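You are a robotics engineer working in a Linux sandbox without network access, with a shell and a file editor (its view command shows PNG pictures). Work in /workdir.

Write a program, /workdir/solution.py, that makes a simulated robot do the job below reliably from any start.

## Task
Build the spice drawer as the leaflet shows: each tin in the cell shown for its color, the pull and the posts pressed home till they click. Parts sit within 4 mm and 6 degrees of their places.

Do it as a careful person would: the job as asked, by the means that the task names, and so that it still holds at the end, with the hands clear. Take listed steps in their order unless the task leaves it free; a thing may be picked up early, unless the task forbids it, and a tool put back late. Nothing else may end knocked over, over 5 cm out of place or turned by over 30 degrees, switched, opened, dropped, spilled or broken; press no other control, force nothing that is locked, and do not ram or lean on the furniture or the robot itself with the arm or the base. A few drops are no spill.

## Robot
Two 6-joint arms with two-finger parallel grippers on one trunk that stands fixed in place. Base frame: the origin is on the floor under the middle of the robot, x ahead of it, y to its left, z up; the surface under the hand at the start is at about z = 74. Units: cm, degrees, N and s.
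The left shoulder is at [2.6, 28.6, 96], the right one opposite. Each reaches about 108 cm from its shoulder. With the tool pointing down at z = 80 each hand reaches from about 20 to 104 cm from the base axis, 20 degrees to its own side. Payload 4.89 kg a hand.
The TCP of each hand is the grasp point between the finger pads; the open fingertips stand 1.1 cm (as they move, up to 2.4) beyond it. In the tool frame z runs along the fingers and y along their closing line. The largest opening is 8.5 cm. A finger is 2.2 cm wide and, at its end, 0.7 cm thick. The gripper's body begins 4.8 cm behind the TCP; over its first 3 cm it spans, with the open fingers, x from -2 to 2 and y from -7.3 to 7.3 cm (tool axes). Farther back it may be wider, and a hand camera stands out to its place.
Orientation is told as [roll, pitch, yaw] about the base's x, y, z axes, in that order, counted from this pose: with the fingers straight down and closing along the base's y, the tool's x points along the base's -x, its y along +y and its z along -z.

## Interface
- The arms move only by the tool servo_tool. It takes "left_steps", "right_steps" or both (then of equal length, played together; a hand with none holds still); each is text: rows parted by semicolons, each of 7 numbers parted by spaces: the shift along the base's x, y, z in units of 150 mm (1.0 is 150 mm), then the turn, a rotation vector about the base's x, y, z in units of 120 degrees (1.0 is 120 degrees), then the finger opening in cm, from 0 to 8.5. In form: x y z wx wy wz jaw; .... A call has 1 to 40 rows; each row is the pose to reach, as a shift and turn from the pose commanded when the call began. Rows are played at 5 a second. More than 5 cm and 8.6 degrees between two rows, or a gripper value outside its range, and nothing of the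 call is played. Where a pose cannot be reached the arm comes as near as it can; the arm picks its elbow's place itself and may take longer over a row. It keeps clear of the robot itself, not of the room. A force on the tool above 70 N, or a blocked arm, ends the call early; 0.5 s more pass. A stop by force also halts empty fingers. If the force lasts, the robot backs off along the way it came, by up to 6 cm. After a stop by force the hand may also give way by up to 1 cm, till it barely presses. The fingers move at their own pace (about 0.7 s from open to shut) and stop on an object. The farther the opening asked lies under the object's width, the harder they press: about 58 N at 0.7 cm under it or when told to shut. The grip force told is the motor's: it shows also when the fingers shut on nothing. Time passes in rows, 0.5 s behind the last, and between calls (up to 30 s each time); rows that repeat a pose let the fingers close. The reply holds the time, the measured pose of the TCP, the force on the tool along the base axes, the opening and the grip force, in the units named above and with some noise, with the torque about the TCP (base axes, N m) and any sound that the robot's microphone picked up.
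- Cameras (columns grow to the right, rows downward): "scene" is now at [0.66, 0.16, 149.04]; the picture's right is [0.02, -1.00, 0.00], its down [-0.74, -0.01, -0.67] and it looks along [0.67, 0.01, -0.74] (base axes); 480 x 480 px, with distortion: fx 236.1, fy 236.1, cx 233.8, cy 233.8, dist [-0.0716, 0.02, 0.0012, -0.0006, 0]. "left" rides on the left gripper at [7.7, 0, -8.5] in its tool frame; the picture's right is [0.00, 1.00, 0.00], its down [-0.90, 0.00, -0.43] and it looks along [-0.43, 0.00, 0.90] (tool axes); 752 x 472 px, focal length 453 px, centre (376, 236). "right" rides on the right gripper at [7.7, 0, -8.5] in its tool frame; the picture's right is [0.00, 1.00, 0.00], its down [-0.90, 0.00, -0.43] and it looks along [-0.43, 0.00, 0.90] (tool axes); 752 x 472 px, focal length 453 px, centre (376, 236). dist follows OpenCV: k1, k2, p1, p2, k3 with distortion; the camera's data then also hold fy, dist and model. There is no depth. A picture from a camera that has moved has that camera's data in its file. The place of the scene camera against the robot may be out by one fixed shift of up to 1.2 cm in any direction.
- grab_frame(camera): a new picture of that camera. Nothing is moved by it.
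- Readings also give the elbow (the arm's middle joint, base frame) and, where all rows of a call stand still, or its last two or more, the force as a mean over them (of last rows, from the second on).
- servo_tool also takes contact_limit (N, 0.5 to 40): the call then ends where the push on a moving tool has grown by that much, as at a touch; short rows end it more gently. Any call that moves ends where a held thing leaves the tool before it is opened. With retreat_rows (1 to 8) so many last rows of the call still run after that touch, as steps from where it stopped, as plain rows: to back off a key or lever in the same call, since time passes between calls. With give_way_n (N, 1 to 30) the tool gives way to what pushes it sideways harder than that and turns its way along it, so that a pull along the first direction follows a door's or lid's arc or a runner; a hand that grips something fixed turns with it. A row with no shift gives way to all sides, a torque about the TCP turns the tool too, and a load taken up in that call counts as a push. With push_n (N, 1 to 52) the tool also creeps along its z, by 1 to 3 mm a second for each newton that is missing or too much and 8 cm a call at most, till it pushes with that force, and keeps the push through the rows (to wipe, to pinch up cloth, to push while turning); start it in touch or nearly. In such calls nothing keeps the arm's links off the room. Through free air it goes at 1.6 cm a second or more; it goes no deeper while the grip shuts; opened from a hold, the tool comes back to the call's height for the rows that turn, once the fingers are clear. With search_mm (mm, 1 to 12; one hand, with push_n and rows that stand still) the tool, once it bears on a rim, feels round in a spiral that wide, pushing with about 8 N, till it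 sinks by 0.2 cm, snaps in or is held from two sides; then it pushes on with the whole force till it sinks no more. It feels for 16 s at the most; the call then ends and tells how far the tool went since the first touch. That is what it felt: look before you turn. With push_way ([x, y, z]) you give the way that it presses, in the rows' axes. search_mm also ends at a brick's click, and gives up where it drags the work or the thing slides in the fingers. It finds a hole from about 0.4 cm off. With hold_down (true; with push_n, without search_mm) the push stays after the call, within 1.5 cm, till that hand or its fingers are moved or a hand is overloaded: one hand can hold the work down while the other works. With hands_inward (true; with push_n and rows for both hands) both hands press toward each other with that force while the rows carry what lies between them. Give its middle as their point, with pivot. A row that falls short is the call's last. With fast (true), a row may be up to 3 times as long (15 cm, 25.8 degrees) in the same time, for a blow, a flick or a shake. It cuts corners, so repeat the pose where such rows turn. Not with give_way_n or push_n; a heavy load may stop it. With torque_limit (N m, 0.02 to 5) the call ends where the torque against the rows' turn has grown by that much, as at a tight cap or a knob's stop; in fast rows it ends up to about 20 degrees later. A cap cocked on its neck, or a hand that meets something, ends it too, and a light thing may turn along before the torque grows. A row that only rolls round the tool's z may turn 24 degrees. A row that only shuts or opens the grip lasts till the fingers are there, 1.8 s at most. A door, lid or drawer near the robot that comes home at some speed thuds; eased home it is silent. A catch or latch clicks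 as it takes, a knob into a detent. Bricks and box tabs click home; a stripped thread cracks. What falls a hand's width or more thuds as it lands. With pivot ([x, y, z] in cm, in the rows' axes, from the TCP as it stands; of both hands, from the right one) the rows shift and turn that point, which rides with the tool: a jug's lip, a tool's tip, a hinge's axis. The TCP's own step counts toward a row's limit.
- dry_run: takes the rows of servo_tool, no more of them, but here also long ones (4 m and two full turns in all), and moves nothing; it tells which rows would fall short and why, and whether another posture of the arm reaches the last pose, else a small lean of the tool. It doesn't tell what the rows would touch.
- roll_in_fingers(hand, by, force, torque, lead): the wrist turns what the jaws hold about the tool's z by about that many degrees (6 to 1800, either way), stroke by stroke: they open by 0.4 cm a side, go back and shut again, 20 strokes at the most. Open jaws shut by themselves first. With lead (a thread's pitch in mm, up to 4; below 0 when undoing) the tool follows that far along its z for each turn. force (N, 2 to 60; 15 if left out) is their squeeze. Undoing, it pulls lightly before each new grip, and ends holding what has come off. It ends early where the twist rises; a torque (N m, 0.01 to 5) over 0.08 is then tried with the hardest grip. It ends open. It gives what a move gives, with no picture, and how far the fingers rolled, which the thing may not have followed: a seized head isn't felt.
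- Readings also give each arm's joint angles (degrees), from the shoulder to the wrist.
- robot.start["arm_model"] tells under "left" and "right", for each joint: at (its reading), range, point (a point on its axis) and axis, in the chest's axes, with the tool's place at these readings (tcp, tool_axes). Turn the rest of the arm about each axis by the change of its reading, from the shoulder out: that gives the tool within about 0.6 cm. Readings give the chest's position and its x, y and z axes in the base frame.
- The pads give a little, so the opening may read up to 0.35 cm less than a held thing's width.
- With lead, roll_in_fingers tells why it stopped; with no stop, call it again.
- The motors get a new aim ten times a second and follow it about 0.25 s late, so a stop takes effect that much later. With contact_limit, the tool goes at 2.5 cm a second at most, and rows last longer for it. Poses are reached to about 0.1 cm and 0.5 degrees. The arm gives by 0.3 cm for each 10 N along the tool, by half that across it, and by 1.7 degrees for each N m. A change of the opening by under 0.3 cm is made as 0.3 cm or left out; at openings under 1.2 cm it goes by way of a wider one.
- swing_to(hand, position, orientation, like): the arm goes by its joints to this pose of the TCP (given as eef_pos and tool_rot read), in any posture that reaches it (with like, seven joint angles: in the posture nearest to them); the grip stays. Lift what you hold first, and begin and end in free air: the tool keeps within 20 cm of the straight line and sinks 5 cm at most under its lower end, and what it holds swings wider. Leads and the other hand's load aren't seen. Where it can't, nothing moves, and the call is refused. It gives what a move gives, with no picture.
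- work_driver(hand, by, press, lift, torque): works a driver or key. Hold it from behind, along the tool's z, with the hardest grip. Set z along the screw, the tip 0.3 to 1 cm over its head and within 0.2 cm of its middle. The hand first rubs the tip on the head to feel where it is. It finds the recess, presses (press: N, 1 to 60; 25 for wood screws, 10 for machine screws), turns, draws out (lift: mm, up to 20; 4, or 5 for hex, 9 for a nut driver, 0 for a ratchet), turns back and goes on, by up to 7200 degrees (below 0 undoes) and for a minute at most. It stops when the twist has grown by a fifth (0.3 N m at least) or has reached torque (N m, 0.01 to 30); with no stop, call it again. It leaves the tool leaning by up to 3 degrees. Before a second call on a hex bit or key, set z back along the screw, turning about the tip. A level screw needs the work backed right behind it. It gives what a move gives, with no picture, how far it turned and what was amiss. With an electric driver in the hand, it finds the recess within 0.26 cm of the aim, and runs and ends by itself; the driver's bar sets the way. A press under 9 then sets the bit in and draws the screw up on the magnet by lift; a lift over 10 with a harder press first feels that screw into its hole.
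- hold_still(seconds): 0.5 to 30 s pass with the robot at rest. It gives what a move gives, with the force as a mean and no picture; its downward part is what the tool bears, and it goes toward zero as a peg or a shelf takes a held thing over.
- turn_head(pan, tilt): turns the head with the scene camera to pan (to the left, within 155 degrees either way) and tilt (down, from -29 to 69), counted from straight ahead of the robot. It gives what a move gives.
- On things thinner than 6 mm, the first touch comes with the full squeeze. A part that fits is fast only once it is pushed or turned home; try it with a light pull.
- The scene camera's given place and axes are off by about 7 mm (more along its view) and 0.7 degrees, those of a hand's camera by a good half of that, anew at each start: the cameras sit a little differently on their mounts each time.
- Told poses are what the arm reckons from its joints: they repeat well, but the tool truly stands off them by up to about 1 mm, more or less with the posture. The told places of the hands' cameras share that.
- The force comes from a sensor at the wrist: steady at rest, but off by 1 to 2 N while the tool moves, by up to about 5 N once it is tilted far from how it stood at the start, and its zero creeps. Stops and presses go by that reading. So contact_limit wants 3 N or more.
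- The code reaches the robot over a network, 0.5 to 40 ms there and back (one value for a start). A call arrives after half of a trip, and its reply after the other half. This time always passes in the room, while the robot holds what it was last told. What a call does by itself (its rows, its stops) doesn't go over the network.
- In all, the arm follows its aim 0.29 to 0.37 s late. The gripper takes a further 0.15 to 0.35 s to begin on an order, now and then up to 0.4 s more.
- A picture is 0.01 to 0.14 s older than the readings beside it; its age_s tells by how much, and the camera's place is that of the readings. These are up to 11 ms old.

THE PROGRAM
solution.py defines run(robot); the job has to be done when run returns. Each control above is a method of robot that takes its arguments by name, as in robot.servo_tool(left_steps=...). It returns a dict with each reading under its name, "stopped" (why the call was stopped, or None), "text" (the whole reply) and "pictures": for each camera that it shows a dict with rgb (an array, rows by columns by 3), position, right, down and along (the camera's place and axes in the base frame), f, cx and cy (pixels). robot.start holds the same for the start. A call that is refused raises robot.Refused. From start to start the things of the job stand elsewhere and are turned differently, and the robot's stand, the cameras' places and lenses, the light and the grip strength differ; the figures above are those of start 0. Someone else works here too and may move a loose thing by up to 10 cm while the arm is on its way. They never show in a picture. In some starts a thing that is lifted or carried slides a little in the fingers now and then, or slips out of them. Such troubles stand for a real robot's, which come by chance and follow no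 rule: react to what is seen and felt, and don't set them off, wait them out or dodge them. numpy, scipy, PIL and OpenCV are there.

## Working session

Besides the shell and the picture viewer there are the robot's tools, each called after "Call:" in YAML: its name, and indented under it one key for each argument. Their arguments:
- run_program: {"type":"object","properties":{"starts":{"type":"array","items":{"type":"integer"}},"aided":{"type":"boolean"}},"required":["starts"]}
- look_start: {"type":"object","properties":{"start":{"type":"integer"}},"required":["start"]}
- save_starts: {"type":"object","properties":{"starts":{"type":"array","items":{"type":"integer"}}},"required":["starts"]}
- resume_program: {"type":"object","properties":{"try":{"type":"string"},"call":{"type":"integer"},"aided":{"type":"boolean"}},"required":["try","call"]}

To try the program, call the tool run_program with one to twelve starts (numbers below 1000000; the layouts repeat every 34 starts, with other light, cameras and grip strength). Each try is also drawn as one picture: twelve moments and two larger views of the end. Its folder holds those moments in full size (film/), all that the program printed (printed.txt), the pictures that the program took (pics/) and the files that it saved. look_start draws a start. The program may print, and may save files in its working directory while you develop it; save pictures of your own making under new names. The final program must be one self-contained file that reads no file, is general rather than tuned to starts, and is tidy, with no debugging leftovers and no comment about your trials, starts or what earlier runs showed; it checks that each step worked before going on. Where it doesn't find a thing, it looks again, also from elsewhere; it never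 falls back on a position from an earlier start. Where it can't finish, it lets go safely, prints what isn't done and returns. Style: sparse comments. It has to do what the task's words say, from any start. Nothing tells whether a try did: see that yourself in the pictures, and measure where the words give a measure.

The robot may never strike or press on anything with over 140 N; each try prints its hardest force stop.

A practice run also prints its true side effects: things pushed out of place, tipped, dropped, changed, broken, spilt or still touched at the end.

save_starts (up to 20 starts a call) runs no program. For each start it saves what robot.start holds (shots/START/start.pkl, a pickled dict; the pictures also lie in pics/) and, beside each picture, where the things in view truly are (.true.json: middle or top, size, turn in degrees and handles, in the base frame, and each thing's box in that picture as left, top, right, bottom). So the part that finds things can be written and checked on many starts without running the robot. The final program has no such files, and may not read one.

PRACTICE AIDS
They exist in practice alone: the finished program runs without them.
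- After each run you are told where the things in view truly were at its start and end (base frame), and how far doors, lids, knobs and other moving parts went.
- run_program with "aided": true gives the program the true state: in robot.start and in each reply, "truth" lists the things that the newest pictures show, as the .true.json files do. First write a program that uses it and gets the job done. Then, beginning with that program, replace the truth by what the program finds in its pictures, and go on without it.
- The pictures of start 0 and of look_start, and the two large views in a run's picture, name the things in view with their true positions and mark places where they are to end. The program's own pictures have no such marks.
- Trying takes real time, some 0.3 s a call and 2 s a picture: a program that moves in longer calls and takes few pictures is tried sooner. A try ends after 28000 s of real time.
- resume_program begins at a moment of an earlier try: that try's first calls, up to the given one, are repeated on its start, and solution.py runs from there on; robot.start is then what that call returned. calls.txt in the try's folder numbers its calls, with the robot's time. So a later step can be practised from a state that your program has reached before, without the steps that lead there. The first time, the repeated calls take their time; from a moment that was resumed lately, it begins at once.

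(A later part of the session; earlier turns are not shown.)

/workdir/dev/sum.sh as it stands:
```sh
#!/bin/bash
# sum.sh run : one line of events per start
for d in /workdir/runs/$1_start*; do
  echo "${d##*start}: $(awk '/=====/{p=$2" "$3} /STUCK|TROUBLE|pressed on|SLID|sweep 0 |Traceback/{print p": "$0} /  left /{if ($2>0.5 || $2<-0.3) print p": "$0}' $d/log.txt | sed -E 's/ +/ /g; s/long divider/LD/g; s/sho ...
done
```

Call:
run_program:
  starts: [189,223,170,171,172,173,174,175,176,177,178,179]

```text
start 189: the program ran to its end; ended at 856 s after 490 calls; force stops 0; side effects: none; picture: runs/031_start189/film.png
truly, at the start (base frame, cm): spice drawer box middle [53.3, -42.9, 77.1], turned -136.0 degrees; long divider middle [66.8, -54.3, 77.3], turned -142.0 degrees; long divider middle [69.0, -57.1, 77.3], turned -142.0 degrees; short divider middle [85.5, -15.8, 77.3], turned -16.0 degrees; short divider middle [84.5, -19.4, 77.3], turned -16.0 degrees; short divider middle [83.4, -23.1, 77.3], turned -16.0 degrees; slotted drawer front middle [70.5, -27.3, 80.6], turned -125.0 degrees; paprika tin middle [26.5, -60.8, 77.9], turned -165.0 degrees; basil tin middle [23.5, -85.3, 77.9], turned 95.0 degrees; curry tin middle [35.3, -55.9, 77.9], turned -131.0 degrees; salt tin middle [57.1, -82.3, 77.9], turned -145.0 degrees; gallery rail middle [33.2, -78.3, 76.1], turned -44.0 degrees; gallery rail middle [30.3, -81.3, 76.1], turned -44.0 degrees; edge pull middle [97.2, -39.3, 74.9], turned 167.0 degrees; rail post middle [47.0, -63.8, 78.1], turned -115.0 degrees; rail post middle [45.2, -67.6, 78.1], turned -115.0 degrees
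truly, at the end (base frame, cm): spice drawer box middle [53.4, -43.0, 77.1], turned -136.0 degrees; long divider middle [50.7, -41.0, 77.5], turned -136.0 degrees; long divider middle [55.3, -45.7, 77.5], turned -136.0 degrees; short divider middle [53.0, -43.3, 77.5], turned -46.0 degrees; short divider middle [48.3, -47.9, 77.5], turned -46.0 degrees; short divider middle [57.8, -38.7, 77.5], turned -46.0 degrees; slotted drawer front middle [64.0, -32.5, 80.2], turned -136.0 degrees; paprika tin middle [60.1, -36.4, 78.7], turned -164.0 degrees; basil tin middle [59.9, -45.6, 78.7], turned 91.0 degrees; curry tin middle [46.1, -40.9, 78.7], turned -130.0 degrees; salt tin middle [46.0, -50.2, 78.7], turned -140.0 degrees; gallery rail middle [45.7, -35.9, 84.3], turned 44.0 degrees; gallery rail middle [60.3, -50.7, 84.3], turned 44.0 degrees; edge pull middle [64.6, -31.9, 85.2], turned -136.0 degrees; rail post middle [52.4, -58.4, 81.9], turned -121.0 degrees; rail post middle [68.1, -43.1, 81.9], turned -123.0 degrees
The spice drawer is built.

start 223: the program ran to its end; ended at 839 s after 497 calls; force stops 0; side effects: none; picture: runs/031_start223/film.png
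truly, at the start (base frame, cm): spice drawer box middle [53.3, -42.9, 77.1], turned -136.0 degrees; long divider middle [66.8, -54.3, 77.3], turned -142.0 degrees; long divider middle [69.0, -57.1, 77.3], turned -142.0 degrees; short divider middle [85.5, -15.8, 77.3], turned -16.0 degrees; short divider middle [84.5, -19.4, 77.3], turned -16.0 degrees; short divider middle [83.4, -23.1, 77.3], turned -16.0 degrees; slotted drawer front middle [70.5, -27.3, 80.6], turned -125.0 degrees; paprika tin middle [26.5, -60.8, 77.9], turned -165.0 degrees; basil tin middle [23.5, -85.3, 77.9], turned 95.0 degrees; curry tin middle [35.3, -55.9, 77.9], turned -131.0 degrees; salt tin middle [57.1, -82.3, 77.9], turned -145.0 degrees; gallery rail middle [33.2, -78.3, 76.1], turned -44.0 degrees; gallery rail middle [30.3, -81.3, 76.1], turned -44.0 degrees; edge pull middle [97.2, -39.3, 74.9], turned 167.0 degrees; rail post middle [47.0, -63.8, 78.1], turned -115.0 degrees; rail post middle [45.2, -67.6, 78.1], turned -115.0 degrees
truly, at the end (base frame, cm): spice drawer box middle [53.3, -42.9, 77.1], turned -136.0 degrees; long divider middle [55.3, -45.6, 77.5], turned -136.0 degrees; long divider middle [50.7, -40.9, 77.5], turned -136.0 degrees; short divider middle [53.0, -43.3, 77.5], turned -46.0 degrees; short divider middle [48.2, -47.8, 77.5], turned -46.0 degrees; short divider middle [57.7, -38.6, 77.5], turned -46.0 degrees; slotted drawer front middle [64.0, -32.4, 80.2], turned -136.0 degrees; paprika tin middle [60.1, -36.3, 78.7], turned -167.0 degrees; basil tin middle [59.9, -45.7, 78.7], turned 95.0 degrees; curry tin middle [46.0, -40.8, 78.7], turned -132.0 degrees; salt tin middle [45.9, -50.2, 78.7], turned -145.0 degrees; gallery rail middle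 [60.2, -50.7, 84.3], turned 44.0 degrees; gallery rail middle [45.7, -35.8, 84.3], turned 44.0 degrees; edge pull middle [64.6, -31.9, 85.2], turned -136.0 degrees; rail post middle [52.3, -58.3, 81.9], turned -120.0 degrees; rail post middle [68.1, -43.0, 81.9], turned -120.0 degrees
The spice drawer is built.

start 170: the program ran to its end; ended at 813 s after 482 calls; force stops 0; side effects: none; picture: runs/031_start170/film.png
truly, at the start (base frame, cm): spice drawer box middle [69.7, 3.2, 77.1], turned -85.0 degrees; long divider middle [90.4, 10.7, 77.3], turned -105.0 degrees; long divider middle [93.9, 9.8, 77.3], turned -105.0 degrees; short divider middle [72.2, 42.8, 77.3], turned -10.0 degrees; short divider middle [71.6, 39.1, 77.3], turned -10.0 degrees; short divider middle [71.0, 35.3, 77.3], turned -10.0 degrees; slotted drawer front middle [69.1, 24.8, 80.6], turned -95.0 degrees; paprika tin middle [71.0, -28.6, 77.9], turned 178.0 degrees; basil tin middle [93.1, -10.8, 77.9], turned 94.0 degrees; curry tin middle [60.6, -23.6, 77.9], turned 10.0 degrees; salt tin middle [72.9, -19.9, 77.9], turned 60.0 degrees; gallery rail middle [79.6, -39.4, 76.1], turned -18.0 degrees; gallery rail middle [78.3, -43.4, 76.1], turned -18.0 degrees; edge pull middle [91.7, 31.4, 74.9], turned 173.0 degrees; rail post middle [84.2, -18.5, 78.1], turned -93.0 degrees; rail post middle [83.9, -22.7, 78.1], turned -93.0 degrees
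truly, at the end (base frame, cm): spice drawer box middle [69.6, 3.2, 77.1], turned -85.0 degrees; long divider middle [66.4, 2.3, 77.5], turned -85.0 degrees; long divider middle [73.0, 3.0, 77.5], turned -85.0 degrees; short divider middle [69.1, 9.2, 77.5], turned 5.0 degrees; short divider middle [70.3, -3.9, 77.5], turned 5.0 degrees; short divider middle [69.7, 2.7, 77.5], turned 5.0 degrees; slotted drawer front middle [68.2, 18.1, 80.2], turned -85.0 degrees; paprika tin middle [68.8, 12.6, 78.7], turned -177.0 degrees; basil tin middle [76.0, 6.5, 78.7], turned 114.0 degrees; curry tin middle [63.4, -1.2, 78.7], turned 15.0 degrees; salt tin middle [70.5, -7.1, 78.7], turned 64.0 degrees; gallery rail middle [59.4, 1.7, 84.3], turned -85.0 degrees; gallery rail middle [80.1, 3.6, 84.3], turned 95.0 degrees; edge pull middle [68.2, 18.9, 85.2], turned -85.0 degrees; rail post middle [60.3, -9.2, 81.9], turned -100.0 degrees; slotted rest middle [71.6, 39.1, 75.2], turned -10.0 degrees
The spice drawer is built.

start 171: the program ran to its end; ended at 1009 s after 561 calls; force stops 0; side effects: none; picture: runs/031_start171/film.png
truly, at the start (base frame, cm): spice drawer box middle [68.6, 4.3, 77.1], turned 82.0 degrees; long divider middle [86.9, 2.0, 77.3], turned -96.0 degrees; long divider middle [90.4, 1.6, 77.3], turned -96.0 degrees; short divider middle [77.9, 42.9, 77.3], turned -26.0 degrees; short divider middle [76.2, 39.4, 77.3], turned -26.0 degrees; short divider middle [74.6, 36.0, 77.3], turned -26.0 degrees; slotted drawer front middle [71.7, 26.4, 80.6], turned -92.0 degrees; paprika tin middle [60.7, -28.5, 77.9], turned 178.0 degrees; basil tin middle [94.4, -28.3, 77.9], turned 8.0 degrees; curry tin middle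 [62.1, -18.6, 77.9], turned -36.0 degrees; salt tin middle [72.1, -27.2, 77.9], turned -84.0 degrees; gallery rail middle [80.5, -40.1, 76.1], turned 18.0 degrees; gallery rail middle [81.8, -44.1, 76.1], turned 18.0 degrees; edge pull middle [93.0, 45.5, 74.9], turned -30.0 degrees; rail post middle [81.2, -18.6, 78.1], turned -81.0 degrees; rail post middle [81.9, -22.8, 78.1], turned -81.0 degrees
truly, at the end (base frame, cm): spice drawer box middle [68.7, 4.3, 77.1], turned 82.0 degrees; long divider middle [72.0, 4.4, 77.5], turned -98.0 degrees; long divider middle [65.5, 5.2, 77.5], turned -98.0 degrees; short divider middle [68.8, 4.8, 77.5], turned -7.0 degrees; short divider middle [69.6, 11.3, 77.5], turned -7.0 degrees; short divider middle [67.9, -1.8, 77.5], turned -7.0 degrees; slotted drawer front middle [66.7, -10.6, 80.2], turned 82.0 degrees; paprika tin middle [67.4, -5.0, 78.7], turned -175.0 degrees; basil tin middle [61.8, 2.4, 78.7], turned 16.0 degrees; curry tin middle [75.7, 7.3, 78.7], turned -43.0 degrees; salt tin middle [70.1, 14.6, 78.7], turned -76.0 degrees; gallery rail middle [79.0, 3.4, 84.3], turned 83.0 degrees; gallery rail middle [58.4, 6.1, 84.3], turned 83.0 degrees; edge pull middle [66.6, -11.4, 85.2], turned 82.0 degrees
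The spice drawer is built.

start 172: the program ran to its end; ended at 972 s after 546 calls; force stops 0; side effects: none; picture: runs/031_start172/film.png
truly, at the start (base frame, cm): spice drawer box middle [72.9, 4.7, 77.1], turned -95.0 degrees; long divider middle [90.6, 1.2, 77.3], turned -86.0 degrees; long divider middle [94.2, 1.4, 77.3], turned -86.0 degrees; short divider middle [72.9, 40.5, 77.3], turned -5.0 degrees; short divider middle [72.6, 36.8, 77.3], turned -5.0 degrees; short divider middle [72.3, 33.0, 77.3], turned -5.0 degrees; slotted drawer front middle [75.4, 25.2, 80.6], turned -88.0 degrees; paprika tin middle [65.9, -19.2, 77.9], turned 6.0 degrees; basil tin middle [97.4, -23.6, 77.9], turned -37.0 degrees; curry tin middle [80.0, -49.3, 77.9], turned 58.0 degrees; salt tin middle [74.9, -18.2, 77.9], turned 113.0 degrees; gallery rail middle [70.8, -31.3, 76.1], turned -15.0 degrees; gallery rail middle [69.7, -35.4, 76.1], turned -15.0 degrees; edge pull middle [93.7, 44.9, 74.9], turned 9.0 degrees; rail post middle [87.0, -21.6, 78.1], turned -89.0 degrees; rail post middle [87.1, -25.8, 78.1], turned -89.0 degrees
truly, at the end (base frame, cm): spice drawer box middle [72.9, 4.7, 77.1], turned -95.0 degrees; long divider middle [69.5, 4.5, 77.5], turned -95.0 degrees; long divider middle [76.1, 4.0, 77.5], turned -95.0 degrees; short divider middle [72.3, -2.3, 77.5], turned -5.0 degrees; short divider middle [72.8, 4.3, 77.5], turned -5.0 degrees; short divider middle [73.3, 10.8, 77.5], turned -5.0 degrees; slotted drawer front middle [74.1, 19.7, 80.2], turned -95.0 degrees; paprika tin middle [73.7, 14.1, 78.7], turned 4.0 degrees; basil tin middle [79.5, 7.0, 78.7], turned -28.0 degrees; curry tin middle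 [65.8, 1.5, 78.7], turned 62.0 degrees; salt tin middle [71.8, -5.6, 78.7], turned 107.0 degrees; gallery rail middle [83.2, 3.4, 84.3], turned 85.0 degrees; gallery rail middle [62.5, 5.1, 84.3], turned -95.0 degrees; edge pull middle [74.2, 20.5, 85.2], turned -95.0 degrees; rail post middle [61.5, -5.9, 81.9], turned -96.0 degrees; rail rest middle [70.2, -33.4, 74.8], turned -105.0 degrees
The spice drawer is built.

start 173: the program ran to its end; ended at 830 s after 487 calls; force stops 0; side effects: none; picture: runs/031_start173/film.png
truly, at the start (base frame, cm): spice drawer box middle [70.4, 0.9, 77.1], turned -92.0 degrees; long divider middle [89.5, -5.1, 77.3], turned -86.0 degrees; long divider middle [93.1, -4.9, 77.3], turned -86.0 degrees; short divider middle [69.0, 42.1, 77.3], turned 20.0 degrees; short divider middle [70.3, 38.5, 77.3], turned 20.0 degrees; short divider middle [71.7, 35.0, 77.3], turned 20.0 degrees; slotted drawer front middle [71.5, 22.3, 80.6], turned -82.0 degrees; paprika tin middle [95.5, -32.8, 77.9], turned 144.0 degrees; basil tin middle [71.1, -20.2, 77.9], turned -100.0 degrees; curry tin middle [84.7, -45.7, 77.9], turned -22.0 degrees; salt tin middle [69.6, -30.7, 77.9], turned -72.0 degrees; gallery rail middle [67.0, -38.5, 76.1], turned -2.0 degrees; gallery rail middle [66.8, -42.7, 76.1], turned -2.0 degrees; edge pull middle [93.0, 25.5, 74.9], turned -176.0 degrees; rail post middle [82.5, -19.9, 78.1], turned -99.0 degrees; rail post middle [81.8, -24.1, 78.1], turned -99.0 degrees
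truly, at the end (base frame, cm): spice drawer box middle [70.5, 0.9, 77.1], turned -92.0 degrees; long divider middle [67.2, 0.6, 77.5], turned -92.0 degrees; long divider middle [73.8, 0.3, 77.5], turned -92.0 degrees; short divider middle [70.3, -6.2, 77.5], turned -2.0 degrees; short divider middle [70.5, 0.4, 77.5], turned -2.0 degrees; short divider middle [70.7, 7.0, 77.5], turned -2.0 degrees; slotted drawer front middle [71.0, 15.9, 80.2], turned -92.0 degrees; paprika tin middle [70.8, 10.2, 78.7], turned 172.0 degrees; basil tin middle [77.0, 3.6, 78.7], turned -102.0 degrees; curry tin middle [63.8, -2.6, 78.7], turned -24.0 degrees; salt tin middle [70.1, -9.3, 78.7], turned -73.0 degrees; gallery rail middle [80.8, 0.0, 84.3], turned 88.0 degrees; gallery rail middle [60.0, 0.8, 84.3], turned 88.0 degrees; edge pull middle [71.0, 16.7, 85.2], turned -92.0 degrees; rail post middle [80.5, -10.9, 81.9], turned -93.0 degrees; rail post middle [81.2, 11.0, 81.9], turned -92.0 degrees
The spice drawer is built.

start 174: the program ran to its end; ended at 877 s after 513 calls; force stops 0; side effects: none; picture: runs/031_start174/film.png
truly, at the start (base frame, cm): spice drawer box middle [69.9, -3.7, 77.1], turned -86.0 degrees; long divider middle [87.2, -5.3, 77.3], turned -92.0 degrees; long divider middle [90.8, -5.4, 77.3], turned -92.0 degrees; short divider middle [73.9, 38.0, 77.3], turned 4.0 degrees; short divider middle [74.2, 34.2, 77.3], turned 4.0 degrees; short divider middle [74.5, 30.4, 77.3], turned 4.0 degrees; slotted drawer front middle [76.3, 16.9, 80.6], turned -92.0 degrees; paprika tin middle [69.5, -34.9, 77.9], turned -105.0 degrees; basil tin middle [68.5, -24.5, 77.9], turned -101.0 degrees; curry tin middle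 [53.2, -26.5, 77.9], turned 11.0 degrees; salt tin middle [79.8, -54.4, 77.9], turned 47.0 degrees; gallery rail middle [72.0, -41.7, 76.1], turned 0.0 degrees; gallery rail middle [72.0, -45.9, 76.1], turned 0.0 degrees; edge pull middle [92.7, 42.5, 74.9], turned 23.0 degrees; rail post middle [85.1, -24.1, 78.1], turned -91.0 degrees; rail post middle [85.0, -28.3, 78.1], turned -91.0 degrees
truly, at the end (base frame, cm): spice drawer box middle [69.9, -3.7, 77.1], turned -86.0 degrees; long divider middle [66.7, -4.4, 77.5], turned -86.0 degrees; long divider middle [73.3, -4.0, 77.5], turned -86.0 degrees; short divider middle [70.0, -4.2, 77.5], turned 4.0 degrees; short divider middle [70.4, -10.8, 77.5], turned 4.0 degrees; short divider middle [69.5, 2.3, 77.5], turned 4.0 degrees; slotted drawer front middle [69.0, 11.3, 80.2], turned -86.0 degrees; paprika tin middle [69.3, 5.6, 78.7], turned -102.0 degrees; basil tin middle [76.4, -0.4, 78.7], turned -97.0 degrees; curry tin middle [63.5, -7.9, 78.7], turned 14.0 degrees; salt tin middle [70.6, -14.1, 78.7], turned 51.0 degrees; gallery rail middle [59.6, -4.9, 84.3], turned -86.0 degrees; gallery rail middle [80.3, -3.6, 84.3], turned 94.0 degrees; edge pull middle [69.0, 12.0, 85.2], turned -86.0 degrees; rail post middle [60.3, -15.9, 81.9], turned -86.0 degrees; rail rest middle [72.0, -43.8, 74.8], turned -90.0 degrees
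The spice drawer is built.

start 175: the program ran to its end; ended at 837 s after 489 calls; force stops 0; side effects: none; picture: runs/031_start175/film.png
truly, at the start (base frame, cm): spice drawer box middle [69.0, 4.2, 77.1], turned -93.0 degrees; long divider middle [89.3, 2.7, 77.3], turned -94.0 degrees; long divider middle [92.8, 2.4, 77.3], turned -94.0 degrees; short divider middle [72.5, 43.1, 77.3], turned 5.0 degrees; short divider middle [72.8, 39.3, 77.3], turned 5.0 degrees; short divider middle [73.2, 35.5, 77.3], turned 5.0 degrees; slotted drawer front middle [70.6, 25.4, 80.6], turned -88.0 degrees; paprika tin middle [66.7, -20.9, 77.9], turned 85.0 degrees; basil tin middle [67.7, -29.6, 77.9], turned -87.0 degrees; curry tin middle [84.1, -18.0, 77.9], turned 3.0 degrees; salt tin middle [70.7, -49.1, 77.9], turned 150.0 degrees; gallery rail middle [74.4, -37.5, 76.1], turned 2.0 degrees; gallery rail middle [74.5, -41.7, 76.1], turned 2.0 degrees; edge pull middle [91.1, 23.8, 74.9], turned 148.0 degrees; rail post middle [76.2, -19.8, 78.1], turned -90.0 degrees; rail post middle [76.3, -24.0, 78.1], turned -90.0 degrees
truly, at the end (base frame, cm): spice drawer box middle [69.0, 4.2, 77.1], turned -93.0 degrees; long divider middle [65.7, 3.9, 77.5], turned -93.0 degrees; long divider middle [72.3, 3.6, 77.5], turned -93.0 degrees; short divider middle [68.6, -2.8, 77.5], turned -3.0 degrees; short divider middle [69.3, 10.4, 77.5], turned -3.0 degrees; short divider middle [69.0, 3.8, 77.5], turned -3.0 degrees; slotted drawer front middle [69.8, 19.2, 80.2], turned -93.0 degrees; paprika tin middle [69.5, 13.7, 78.7], turned 82.0 degrees; basil tin middle [75.8, 6.7, 78.7], turned -91.0 degrees; curry tin middle [62.2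, 0.8, 78.7], turned -1.0 degrees; salt tin middle [68.5, -6.1, 78.7], turned 147.0 degrees; gallery rail middle [79.3, 3.2, 84.3], turned 87.0 degrees; gallery rail middle [58.6, 4.3, 84.3], turned 87.0 degrees; edge pull middle [69.9, 20.0, 85.2], turned -93.0 degrees; rail post middle [58.0, -6.7, 81.9], turned -93.0 degrees; rail post middle [59.2, 15.3, 81.9], turned -94.0 degrees
The spice drawer is built.

start 176: the program ran to its end; ended at 1055 s after 600 calls; force stops 0; side effects: none; picture: runs/031_start176/film.png
truly, at the start (base frame, cm): spice drawer box middle [68.1, 4.8, 77.1], turned -91.0 degrees; long divider middle [89.6, 5.1, 77.3], turned -109.0 degrees; long divider middle [93.0, 3.9, 77.3], turned -109.0 degrees; short divider middle [81.7, 42.9, 77.3], turned 7.0 degrees; short divider middle [82.1, 39.1, 77.3], turned 7.0 degrees; short divider middle [82.6, 35.3, 77.3], turned 7.0 degrees; slotted drawer front middle [69.5, 26.1, 80.6], turned -92.0 degrees; paprika tin middle [63.0, -17.7, 77.9], turned 59.0 degrees; basil tin middle [57.7, -29.8, 77.9], turned 71.0 degrees; curry tin middle [83.4, -47.1, 77.9], turned -8.0 degrees; salt tin middle [79.9, -17.7, 77.9], turned -97.0 degrees; gallery rail middle [75.8, -36.1, 76.1], turned -3.0 degrees; gallery rail middle [75.5, -40.3, 76.1], turned -3.0 degrees; edge pull middle [93.3, 23.1, 74.9], turned 99.0 degrees; rail post middle [93.0, -15.6, 78.1], turned -84.0 degrees; rail post middle [93.4, -19.8, 78.1], turned -84.0 degrees
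truly, at the end (base frame, cm): spice drawer box middle [68.2, 4.8, 77.1], turned -91.0 degrees; long divider middle [64.9, 4.4, 77.5], turned -91.0 degrees; long divider middle [71.5, 4.3, 77.5], turned -91.0 degrees; short divider middle [68.1, 4.4, 77.5], turned -1.0 degrees; short divider middle [68.3, 11.0, 77.5], turned -1.0 degrees; short divider middle [68.1, -2.3, 77.5], turned -1.0 degrees; slotted drawer front middle [68.4, 19.9, 80.2], turned -91.0 degrees; paprika tin middle [68.2, 14.3, 78.7], turned 56.0 degrees; basil tin middle [74.8, 7.5, 78.7], turned 69.0 degrees; curry tin middle [61.4, 1.1, 78.7], turned -10.0 degrees; salt tin middle [67.9, -5.6, 78.7], turned -99.0 degrees; gallery rail middle [57.7, 4.5, 84.3], turned -91.0 degrees; gallery rail middle [78.6, 4.2, 84.3], turned 89.0 degrees; edge pull middle [68.4, 20.7, 85.2], turned -91.0 degrees; rail post middle [78.4, -6.8, 81.9], turned -76.0 degrees; rail post middle [57.6, -6.5, 81.9], turned -91.0 degrees
The spice drawer is built.

start 177: the program ran to its end; ended at 1147 s after 576 calls; force stops 0; side effects: none; picture: runs/031_start177/film.png
truly, at the start (base frame, cm): spice drawer box middle [69.9, 5.2, 77.1], turned -88.0 degrees; long divider middle [88.7, 9.6, 77.3], turned -89.0 degrees; long divider middle [92.3, 9.7, 77.3], turned -89.0 degrees; short divider middle [82.7, 44.2, 77.3], turned -18.0 degrees; short divider middle [81.5, 40.6, 77.3], turned -18.0 degrees; short divider middle [80.4, 37.0, 77.3], turned -18.0 degrees; slotted drawer front middle [73.4, 25.3, 80.6], turned -88.0 degrees; paprika tin middle [69.3, -19.5, 77.9], turned 53.0 degrees; basil tin middle [94.2, -27.7, 77.9], turned 29.0 degrees; curry tin middle [59.9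, -20.1, 77.9], turned -48.0 degrees; salt tin middle [81.1, -50.1, 77.9], turned 0.0 degrees; gallery rail middle [74.0, -36.7, 76.1], turned 0.0 degrees; gallery rail middle [74.0, -40.9, 76.1], turned 0.0 degrees; edge pull middle [101.7, 37.5, 74.9], turned 104.0 degrees; rail post middle [83.5, -18.2, 78.1], turned -90.0 degrees; rail post middle [83.5, -22.4, 78.1], turned -90.0 degrees
truly, at the end (base frame, cm): spice drawer box middle [69.8, 5.2, 77.1], turned -88.0 degrees; long divider middle [66.6, 4.6, 77.5], turned -88.0 degrees; long divider middle [73.2, 4.8, 77.5], turned -88.0 degrees; short divider middle [69.6, 11.3, 77.5], turned 2.0 degrees; short divider middle [70.1, -1.9, 77.5], turned 2.0 degrees; short divider middle [69.8, 4.7, 77.5], turned 2.0 degrees; slotted drawer front middle [69.2, 20.2, 80.2], turned -88.0 degrees; paprika tin middle [69.5, 14.7, 78.7], turned 50.0 degrees; basil tin middle [76.3, 8.2, 78.7], turned 30.0 degrees; curry tin middle [63.4, 1.2, 78.7], turned -47.0 degrees; salt tin middle [70.3, -5.2, 78.7], turned 1.0 degrees; gallery rail middle [80.3, 5.1, 84.3], turned 92.0 degrees; gallery rail middle [59.5, 4.2, 84.3], turned -88.0 degrees; edge pull middle [69.2, 21.0, 85.2], turned -88.0 degrees; rail post middle [80.7, -5.9, 81.9], turned -88.0 degrees; rail post middle [59.9, -6.7, 81.9], turned 97.0 degrees
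The spice drawer is built.

start 178: the program ran to its end; ended at 959 s after 529 calls; force stops 0; side effects: none; picture: runs/031_start178/film.png
truly, at the start (base frame, cm): spice drawer box middle [69.6, 4.9, 77.1], turned -88.0 degrees; long divider middle [89.7, 3.7, 77.3], turned -88.0 degrees; long divider middle [93.3, 3.8, 77.3], turned -88.0 degrees; short divider middle [69.9, 45.0, 77.3], turned -12.0 degrees; short divider middle [69.0, 41.3, 77.3], turned -12.0 degrees; short divider middle [68.2, 37.6, 77.3], turned -12.0 degrees; slotted drawer front middle [83.2, 25.4, 80.6], turned -85.0 degrees; paprika tin middle [91.3, -41.4, 77.9], turned 90.0 degrees; basil tin middle [103.3, -28.1, 77.9], turned -111.0 degrees; curry tin middle [92.2, -23.1, 77.9], turned -167.0 degrees; salt tin middle [69.5, -27.9, 77.9], turned -83.0 degrees; gallery rail middle [71.3, -36.7, 76.1], turned -2.0 degrees; gallery rail middle [71.2, -40.9, 76.1], turned -2.0 degrees; edge pull middle [89.0, 39.3, 74.9], turned 118.0 degrees; rail post middle [82.1, -18.7, 78.1], turned -82.0 degrees; rail post middle [82.7, -22.8, 78.1], turned -82.0 degrees
truly, at the end (base frame, cm): spice drawer box middle [69.6, 4.9, 77.1], turned -88.0 degrees; long divider middle [66.3, 4.2, 77.5], turned -88.0 degrees; long divider middle [72.9, 4.5, 77.5], turned -88.0 degrees; short divider middle [69.4, 10.9, 77.5], turned 2.0 degrees; short divider middle [69.9, -2.3, 77.5], turned 2.0 degrees; short divider middle [69.6, 4.3, 77.5], turned 2.0 degrees; slotted drawer front middle [69.1, 19.9, 80.2], turned -88.0 degrees; paprika tin middle [69.3, 14.3, 78.7], turned 92.0 degrees; basil tin middle [76.0, 7.8, 78.7], turned -94.0 degrees; curry tin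 middle [63.2, 0.9, 78.7], turned -166.0 degrees; salt tin middle [70.0, -5.6, 78.7], turned -81.0 degrees; gallery rail middle [59.3, 4.0, 84.3], turned -88.0 degrees; gallery rail middle [80.0, 4.7, 84.3], turned 92.0 degrees; edge pull middle [69.1, 20.7, 85.2], turned -88.0 degrees; rail post middle [80.4, -6.3, 81.9], turned -88.0 degrees; rail post middle [79.7, 15.7, 81.9], turned -85.0 degrees
The spice drawer is built.

start 179: the program ran to its end; ended at 845 s after 487 calls; force stops 0; side effects: none; picture: runs/031_start179/film.png
truly, at the start (base frame, cm): spice drawer box middle [69.8, 4.7, 77.1], turned -92.0 degrees; long divider middle [91.2, -4.2, 77.3], turned -92.0 degrees; long divider middle [94.8, -4.3, 77.3], turned -92.0 degrees; short divider middle [65.1, 42.0, 77.3], turned -2.0 degrees; short divider middle [64.9, 38.2, 77.3], turned -2.0 degrees; short divider middle [64.8, 34.4, 77.3], turned -2.0 degrees; slotted drawer front middle [72.5, 26.0, 80.6], turned -85.0 degrees; paprika tin middle [74.9, -50.7, 77.9], turned -133.0 degrees; basil tin middle [71.8, -16.4, 77.9], turned 18.0 degrees; curry tin middle [61.7, -29.1, 77.9], turned 151.0 degrees; salt tin middle [74.5, -28.4, 77.9], turned -68.0 degrees; gallery rail middle [77.8, -38.1, 76.1], turned -10.0 degrees; gallery rail middle [77.1, -42.2, 76.1], turned -10.0 degrees; edge pull middle [95.1, 34.7, 74.9], turned 141.0 degrees; rail post middle [83.9, -18.2, 78.1], turned -84.0 degrees; rail post middle [84.4, -22.3, 78.1], turned -84.0 degrees
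truly, at the end (base frame, cm): spice drawer box middle [69.8, 4.7, 77.1], turned -92.0 degrees; long divider middle [66.5, 4.3, 77.5], turned -92.0 degrees; long divider middle [73.1, 4.1, 77.5], turned -92.0 degrees; short divider middle [69.6, -2.4, 77.5], turned -2.0 degrees; short divider middle [69.8, 4.2, 77.5], turned -2.0 degrees; short divider middle [70.0, 10.8, 77.5], turned -2.0 degrees; slotted drawer front middle [70.3, 19.7, 80.2], turned -92.0 degrees; paprika tin middle [70.1, 14.0, 78.7], turned 89.0 degrees; basil tin middle [76.4, 7.4, 78.7], turned 16.0 degrees; curry tin middle [63.1, 1.2, 78.7], turned 150.0 degrees; salt tin middle [69.5, -5.6, 78.7], turned -70.0 degrees; gallery rail middle [80.1, 3.8, 84.3], turned 88.0 degrees; gallery rail middle [59.4, 4.5, 84.3], turned -92.0 degrees; edge pull middle [70.3, 20.5, 85.2], turned -92.0 degrees; rail post middle [59.1, -6.5, 81.9], turned -77.0 degrees; slotted rest middle [64.9, 38.1, 75.2], turned -2.0 degrees
The spice drawer is built.
```

```bash
cd /workdir; dev/sum.sh 031
```

```text
170: 
171: pull : pressed on 0 50 0.2|pull : TROUBLE the pull is not home|
172: yellow tin: TROUBLE the yellow tin slipped out of the fingers|post : sweep 0 0.3|post : sweep 0 0.3|post : sweep 0 0.3|rail : sweep 0 0.3|
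173: LD: sweep 0 0.3|
174: post : sweep 0 0.3|rail : sweep 0 0.3|
175: 
176: LD: left 1.66|LD: TROUBLE the LD would not go in|pull : TROUBLE the pull slipped out of the fingers|green tin: TROUBLE the fingers missed the green tin|post : sweep 0 0.3|
177: post : TROUBLE the post slipped out of the fingers|
178: SD: TROUBLE the SD slipped out of the fingers|
179: SD: sweep 0 0.3|post : sweep 0 0.3|post : sweep 0 0.3|
189: pull : SLID|blue tin: left 0.66|blue tin: pressed on 0 0 -0.03|post : sweep 0 0.3|post : sweep 0 0.3|
223: post : sweep 0 0.3|
```

View /workdir/runs/031_start177/film.png

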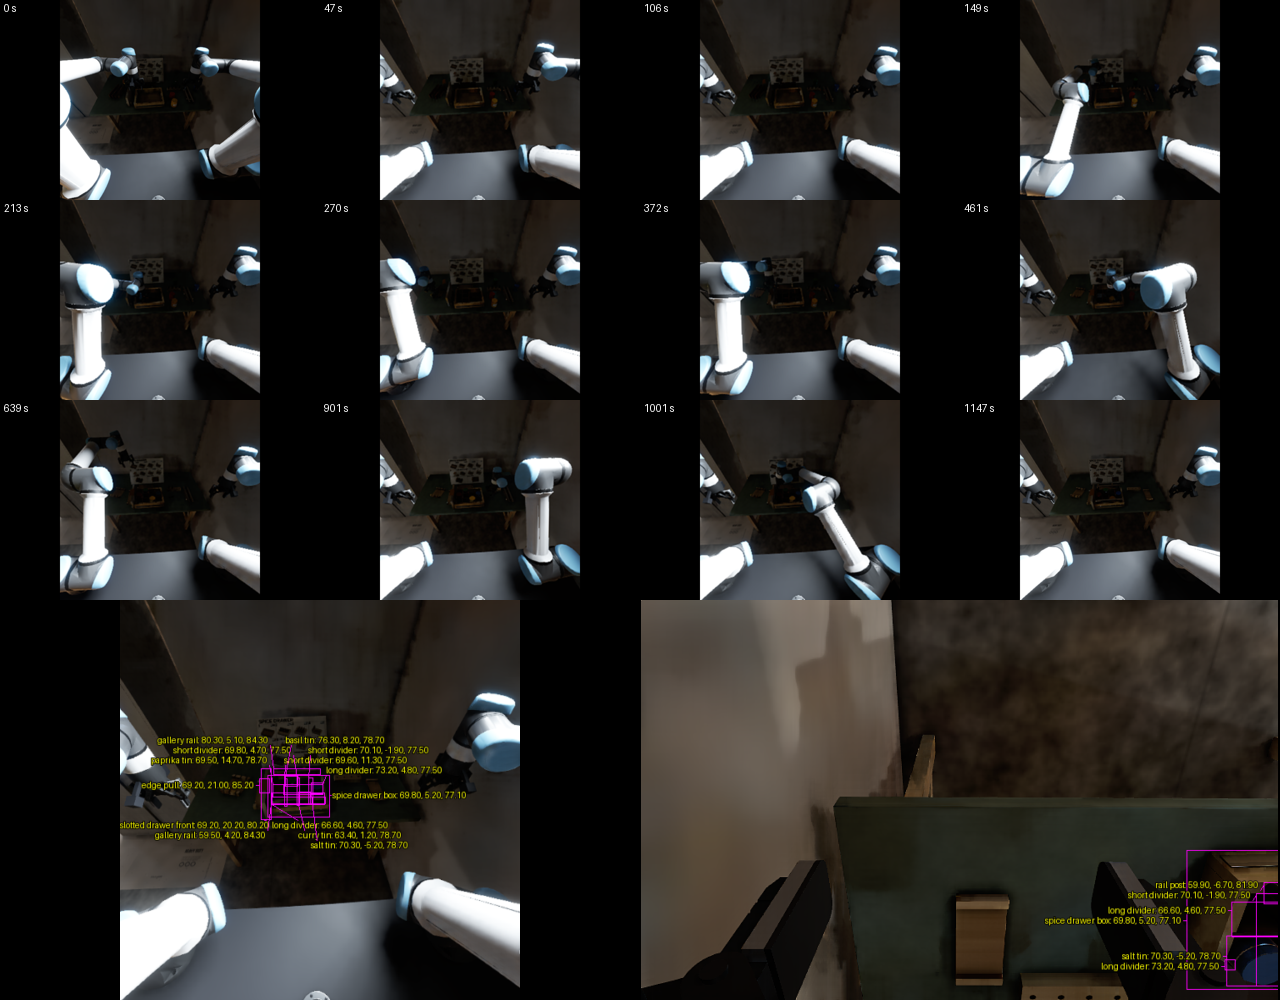

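```bash
cd /workdir; awk '/===== pull/{p=1} /===== blue/{p=0} p' runs/031_start171/log.txt | grep -v "~" | cut -c1-170 | head -80; echo; awk '/===== long/{p=1} /===== short/{p=0} p' runs/031_start176/log.txt | grep -v "~" | cut -c1-150 | head -60
```

```text
===== pull
chose pull left 1.5 w 3.8 grip [0. 0. 1.] [ 0. -0.  0.] at [-119.66   -0.     -0.  ] 5.8 0
sight pull #188 q 0.49 n 52 [ 0.04 -0.08 -0.39]
in hand #194 q 0.59 n 47 [ 0.01 -0.03 -0.02] loose 0.76 [0.06 0.02 0.71]
pull leg 0.56
box q 0.96 n 22 [-0.05 -0.02 -0.01 -0.03] [0.01 0.02 0.03 0.07]
in hand #196 q 0.47 n 47 [ 0.02 -0.02 -0.18] loose 0.68 [ 0.11 -0.07  0.03]
pull leg 0.54
box q 0.75 n 73 [-0.05  0.02  0.04  0.02] [0.01 0.01 0.01 0.04]
in hand #199 q 0.55 n 47 [ 0.02 -0.03 -0.09] loose 0.77 [0.07 0.   0.61]
pull leg 0.59
base q 0.85 n 17 [ 0.02 -0.05 -0.01  0.  ] [0.01 0.01 0.02 0.08]
  depth -0.45 at [-0.04  0.02] F [0. 0. 0.] M [0. 0. 0.]
  depth -0.11 at [-0.02  0.01] F [-0.69 -0.09 -0.2 ] M [ 0.02 -0.11  0.  ]
  depth 0.10 at [-0.02  0.02] F [-0.91 -0.02  0.3 ] M [-0.01 -0.14 -0.01]
  depth 0.28 at [-0.01  0.03] F [-0.89 -0.12 -0.1 ] M [ 0.01 -0.15 -0.01]
  depth 0.52 at [-0.02  0.02] F [-0.57 -0.28 -0.2 ] M [ 0.03 -0.09 -0.01]
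  depth 0.70 at [-0.01  0.02] F [-0.78 -0.2  -0.2 ] M [ 0.02 -0.12  0.  ]
  left 0.27
  press -0.14 [-1.9  0.7 13.1] 0
  press -0.15 [-6.2  1.9 20.8] 0
  press -0.17 [-5.9  2.2 29.6] 0
  press -0.19 [-7.7  4.  37.3] 0
  press -0.76 [-6.4  4.  34.8] 0
seated #219 q 0.75 n 54 [-0.15 -0.03  0.14  0.    2.88 -0.18]
  press -0.04 [-1.2  0.5  9.8] 0
  press -0.06 [-2.5  1.3 17.3] 0
  press -0.07 [-3.3  2.7 24.9] 0
  press -0.07 [-4.6  3.7 32.1] 0
  press -0.08 [-6.1  5.  41.4] 0
  press -0.08 [-7.3  6.2 47. ] 0
  press -0.09 [-6.9  6.  48.9] 0
  pressed on 0 50 0.2
TROUBLE the pull is not home
box again q 0.84 [ 0.06 -0.03 -0.    0.    0.   -0.01]
hunt pull ['#254', '#256', '#258'] q 0.66 off 0.2 [ 66.42 -11.36  85.33] [-0.04  0.05  1.  ]
found pull [ 66.42 -11.36  85.33] [-7.74  0.    0.  ]
which way pull -7.740627650441218 12.919902646905488
===== pull
chose pull right 0.0 w 3.8 grip [0. 0. 1.] [ 0. -0.  0.] at [-7.74  0.    0.  ] 5.8 0
sight pull #260 q 0.63 n 49 [0.08 0.03 0.05]
in hand #266 q 0.49 n 49 [ 0.02 -0.04 -0.01] loose 0.73 [-0.09 -0.03  2.56]
pull leg 0.59
box q 0.96 n 17 [ 0.04 -0.04 -0.   -0.1 ] [0.01 0.02 0.03 0.07]
in hand #268 q 0.44 n 51 [ 0.03 -0.12 -0.38] loose 0.66 [-0.01 -0.07  2.89]
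pull leg 0.32
box q 0.69 n 65 [-0.03  0.02  0.05 -0.07] [0.01 0.01 0.01 0.04]
in hand #271 q 0.46 n 49 [ 0.02 -0.04 -0.04] loose 0.59 [-0.04 -0.01  3.22]
pull leg 0.56
base q 0.79 n 22 [ 0.07 -0.09 -0.    0.03] [0.01 0.01 0.02 0.05]
  depth -0.39 at [0.04 0.  ] F [0. 0. 0.] M [0. 0. 0.]
  depth -0.08 at [0.04 0.02] F [-0.05 -0.41  0.1 ] M [ 0.07 -0.    0.01]
  depth 0.12 at [0.05 0.  ] F [-0.07 -0.21  0.6 ] M [ 0.04 -0.    0.  ]
  depth 0.32 at [ 0.05 -0.01] F [-0.1  -0.01  0.3 ] M [ 0.   -0.01  0.01]
  depth 0.54 at [0.05 0.01] F [0.12 0.62 0.1 ] M [-0.07  0.03  0.01]
  depth 0.69 at [0.04 0.  ] F [-0.16  0.48  0.1 ] M [-0.07 -0.02  0.  ]
  left 0.1
  press -0.02 [-1.5 -1.8 14. ] 0
  press -0.04 [-3.3 -1.5 23.2] 0
  press -0.05 [-4.9 -2.6 31.3] 0
  press -0.18 [-7.9 -3.7 39.8] 1
seated #290 q 0.75 n 48 [ 0.    0.01 -0.01 -0.   -1.24 -0.19]

===== long divider
chose long divider right 4.1 w 0.6 grip [-5.36  0.   -0.16] [180.  15.   0.] at [-109.04   15.      0.  ] 2.2 0
sight long divider #39 q 0.84 n 115 [-0.07  0.02  0.08]
in hand #45 q 0.69 n 40 [0.   0.   0.24] loose 0.78 [ 0.14 -0.34  3.66]
box q 0.90 n 125 [-0.02 -0.01  0.01  0.03] [0.01 0.   0.01 0.02]
in hand #48 q 0.65 n 40 [-0.    0.01  0.26] loose 0.69 [ 0.19 -0.13  7.61]
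base q 0.91 n 107 [ 0.    0.03  0.02 -0.  ] [0.01 0.   0.   0.02]
  depth -0.44 at [0.06 0.05] F [0. 0. 0.] M [0. 0. 0.]
  depth -0.12 at [0.06 0.05] F [-0.09 -0.9   0.7 ] M [0.12 0.03 0.01]
  depth 0.09 at [0.04 0.04] F [ 0.41 -0.89  0.4 ] M [0.1  0.07 0.  ]
  depth 0.30 at [0.03 0.05] F [ 0.32 -1.1   0.7 ] M [ 0.13  0.11 -0.01]
  depth 0.45 at [0.02 0.03] F [ 0.02 -1.1   0.6 ] M [0.14 0.03 0.  ]
  depth 0.66 at [-0.01  0.03] F [-0.38 -1.11  0.5 ] M [ 0.11  0.   -0.02]
  left 1.66
TROUBLE the long divider would not go in
in hand #59 q 0.60 n 38 [-0.    0.02  0.11] loose 0.76 [-0.47  1.13 -7.78]
  depth -0.50 at [-0.02  0.01] F [0. 0. 0.] M [0. 0. 0.]
  depth -0.16 at [0.01 0.  ] F [ 0.35  0.22 -0.1 ] M [-0.02  0.05  0.  ]
  depth -0.02 at [-0. -0.] F [ 0.7  -0.18  0.2 ] M [0.06 0.11 0.01]
  depth 0.14 at [-0.02  0.  ] F [0.28 0.1  0.2 ] M [ 0.02  0.05 -0.  ]
  depth 0.38 at [-0.02  0.  ] F [0.38 0.13 0.3 ] M [ 0.    0.05 -0.  ]
  depth 0.60 at [0.01 0.01] F [-0.1   0.28  0.3 ] M [-0.01 -0.   -0.01]
  depth 0.76 at [-0.01 -0.01] F [-0.06  0.19  1.6 ] M [-0.    0.07 -0.01]
box again q 0.73 [-0.01  0.03 -0.    0.   -0.   -0.06]
again long divider [ 0.01 -0.01 -0.    0.   -0.    0.01]
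again long divider [ 0.31 -0.11  0.    0.   -0.   -0.07]
===== long divider
chose long divider right 4.8 w 0.6 grip [-5.36  0.   -0.16] [180.  15.   0.] at [-109.03   15.     -0.  ] 2.2 0
sight long divider #91 q 0.77 n 115 [-0.05  0.03  0.19]
in hand #97 q 0.84 n 40 [ 0.   -0.03  0.38] loose 0.81 [0.   0.02 0.09]
box q 0.91 n 127 [ 0.02 -0.05  0.01  0.01] [0.01 0.   0.01 0.02]
in hand #100 q 0.80 n 40 [ 0.   -0.03  0.37] loose 0.77 [0.   0.04 0.62]
base q 0.89 n 104 [-0.02  0.02  0.   -0.  ] [0.01 0.   0.   0.02]
  depth -0.39 at [-0.04  0.04] F [0. 0. 0.] M [0. 0. 0.]
  depth -0.10 at [-0.03  0.04] F [-0.1  0.1 -0.2] M [-0.02 -0.01  0.  ]
  depth 0.16 at [-0.04  0.05] F [ 0.  -0.3  0. ] M [0.04 0.01 0.02]
  depth 0.33 at [-0.07  0.02] F [ 0.31 -0.4   0.  ] M [-0.04  0.04  0.  ]
  depth 0.52 at [-0.04  0.01] F [ 0.21 -0.5  -0.3 ] M [0.01 0.02 0.01]
  depth 0.73 at [-0.05 -0.01] F [-0.2  0.1 -0.1] M [-0.01 -0.03  0.  ]
  left -0.0
seated #113 q 0.74 n 94 [-0.09 -0.04  0.05 -0.    0.06 -0.07]
===== long divider
chose long divider right 5.0 w 0.6 grip [-3.2   0.   -0.29] [180.  30.   0.] at [-109.06   30.     -0.  ] 2.2 0
sight long divider #115 q 0.84 n 126 [-0.08 -0.03  0.22]
in hand #121 q 0.78 n 54 [-0.   -0.05 -0.05] loose 0.81 [-0.02 -0.   -0.66]
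box q 0.87 n 143 [ 0.05  0.02  0.08 -0.04] [0.01 0.   0.01 0.02]
in hand #124 q 0.78 n 54 [-0.   -0.05 -0.02] loose 0.81 [-0.02 -0.03 -0.95]
base q 0.88 n 111 [-0.01  0.02  0.06  0.06] [0.01 0.   0.01 0.02]
  depth -0.41 at [-0.04 -0.04] F [0. 0. 0.] M [0. 0. 0.]
  depth -0.10 at [ 0.   -0.05] F [-0.1 -0.   0.3] M [-0.    0.01 -0.01]
  depth 0.11 at [-0.02 -0.03] F [ 0.5  -0.09  0.5 ] M [0.01 0.09 0.  ]
  depth 0.34 at [-0.01 -0.05] F [ 0.7  -0.09  0.4 ] M [0.02 0.1  0.  ]
  depth 0.55 at [-0.02 -0.04] F [0.3 0.  0.1] M [-0.01  0.04 -0.01]
  depth 0.66 at [-0.02 -0.03] F [ 0.61 -0.49  0.3 ] M [0.06 0.08 0.02]
  left 0.01
seated #136 q 0.80 n 114 [-0.04 -0.04  0.09  0.    0.33  0.1 ]
```

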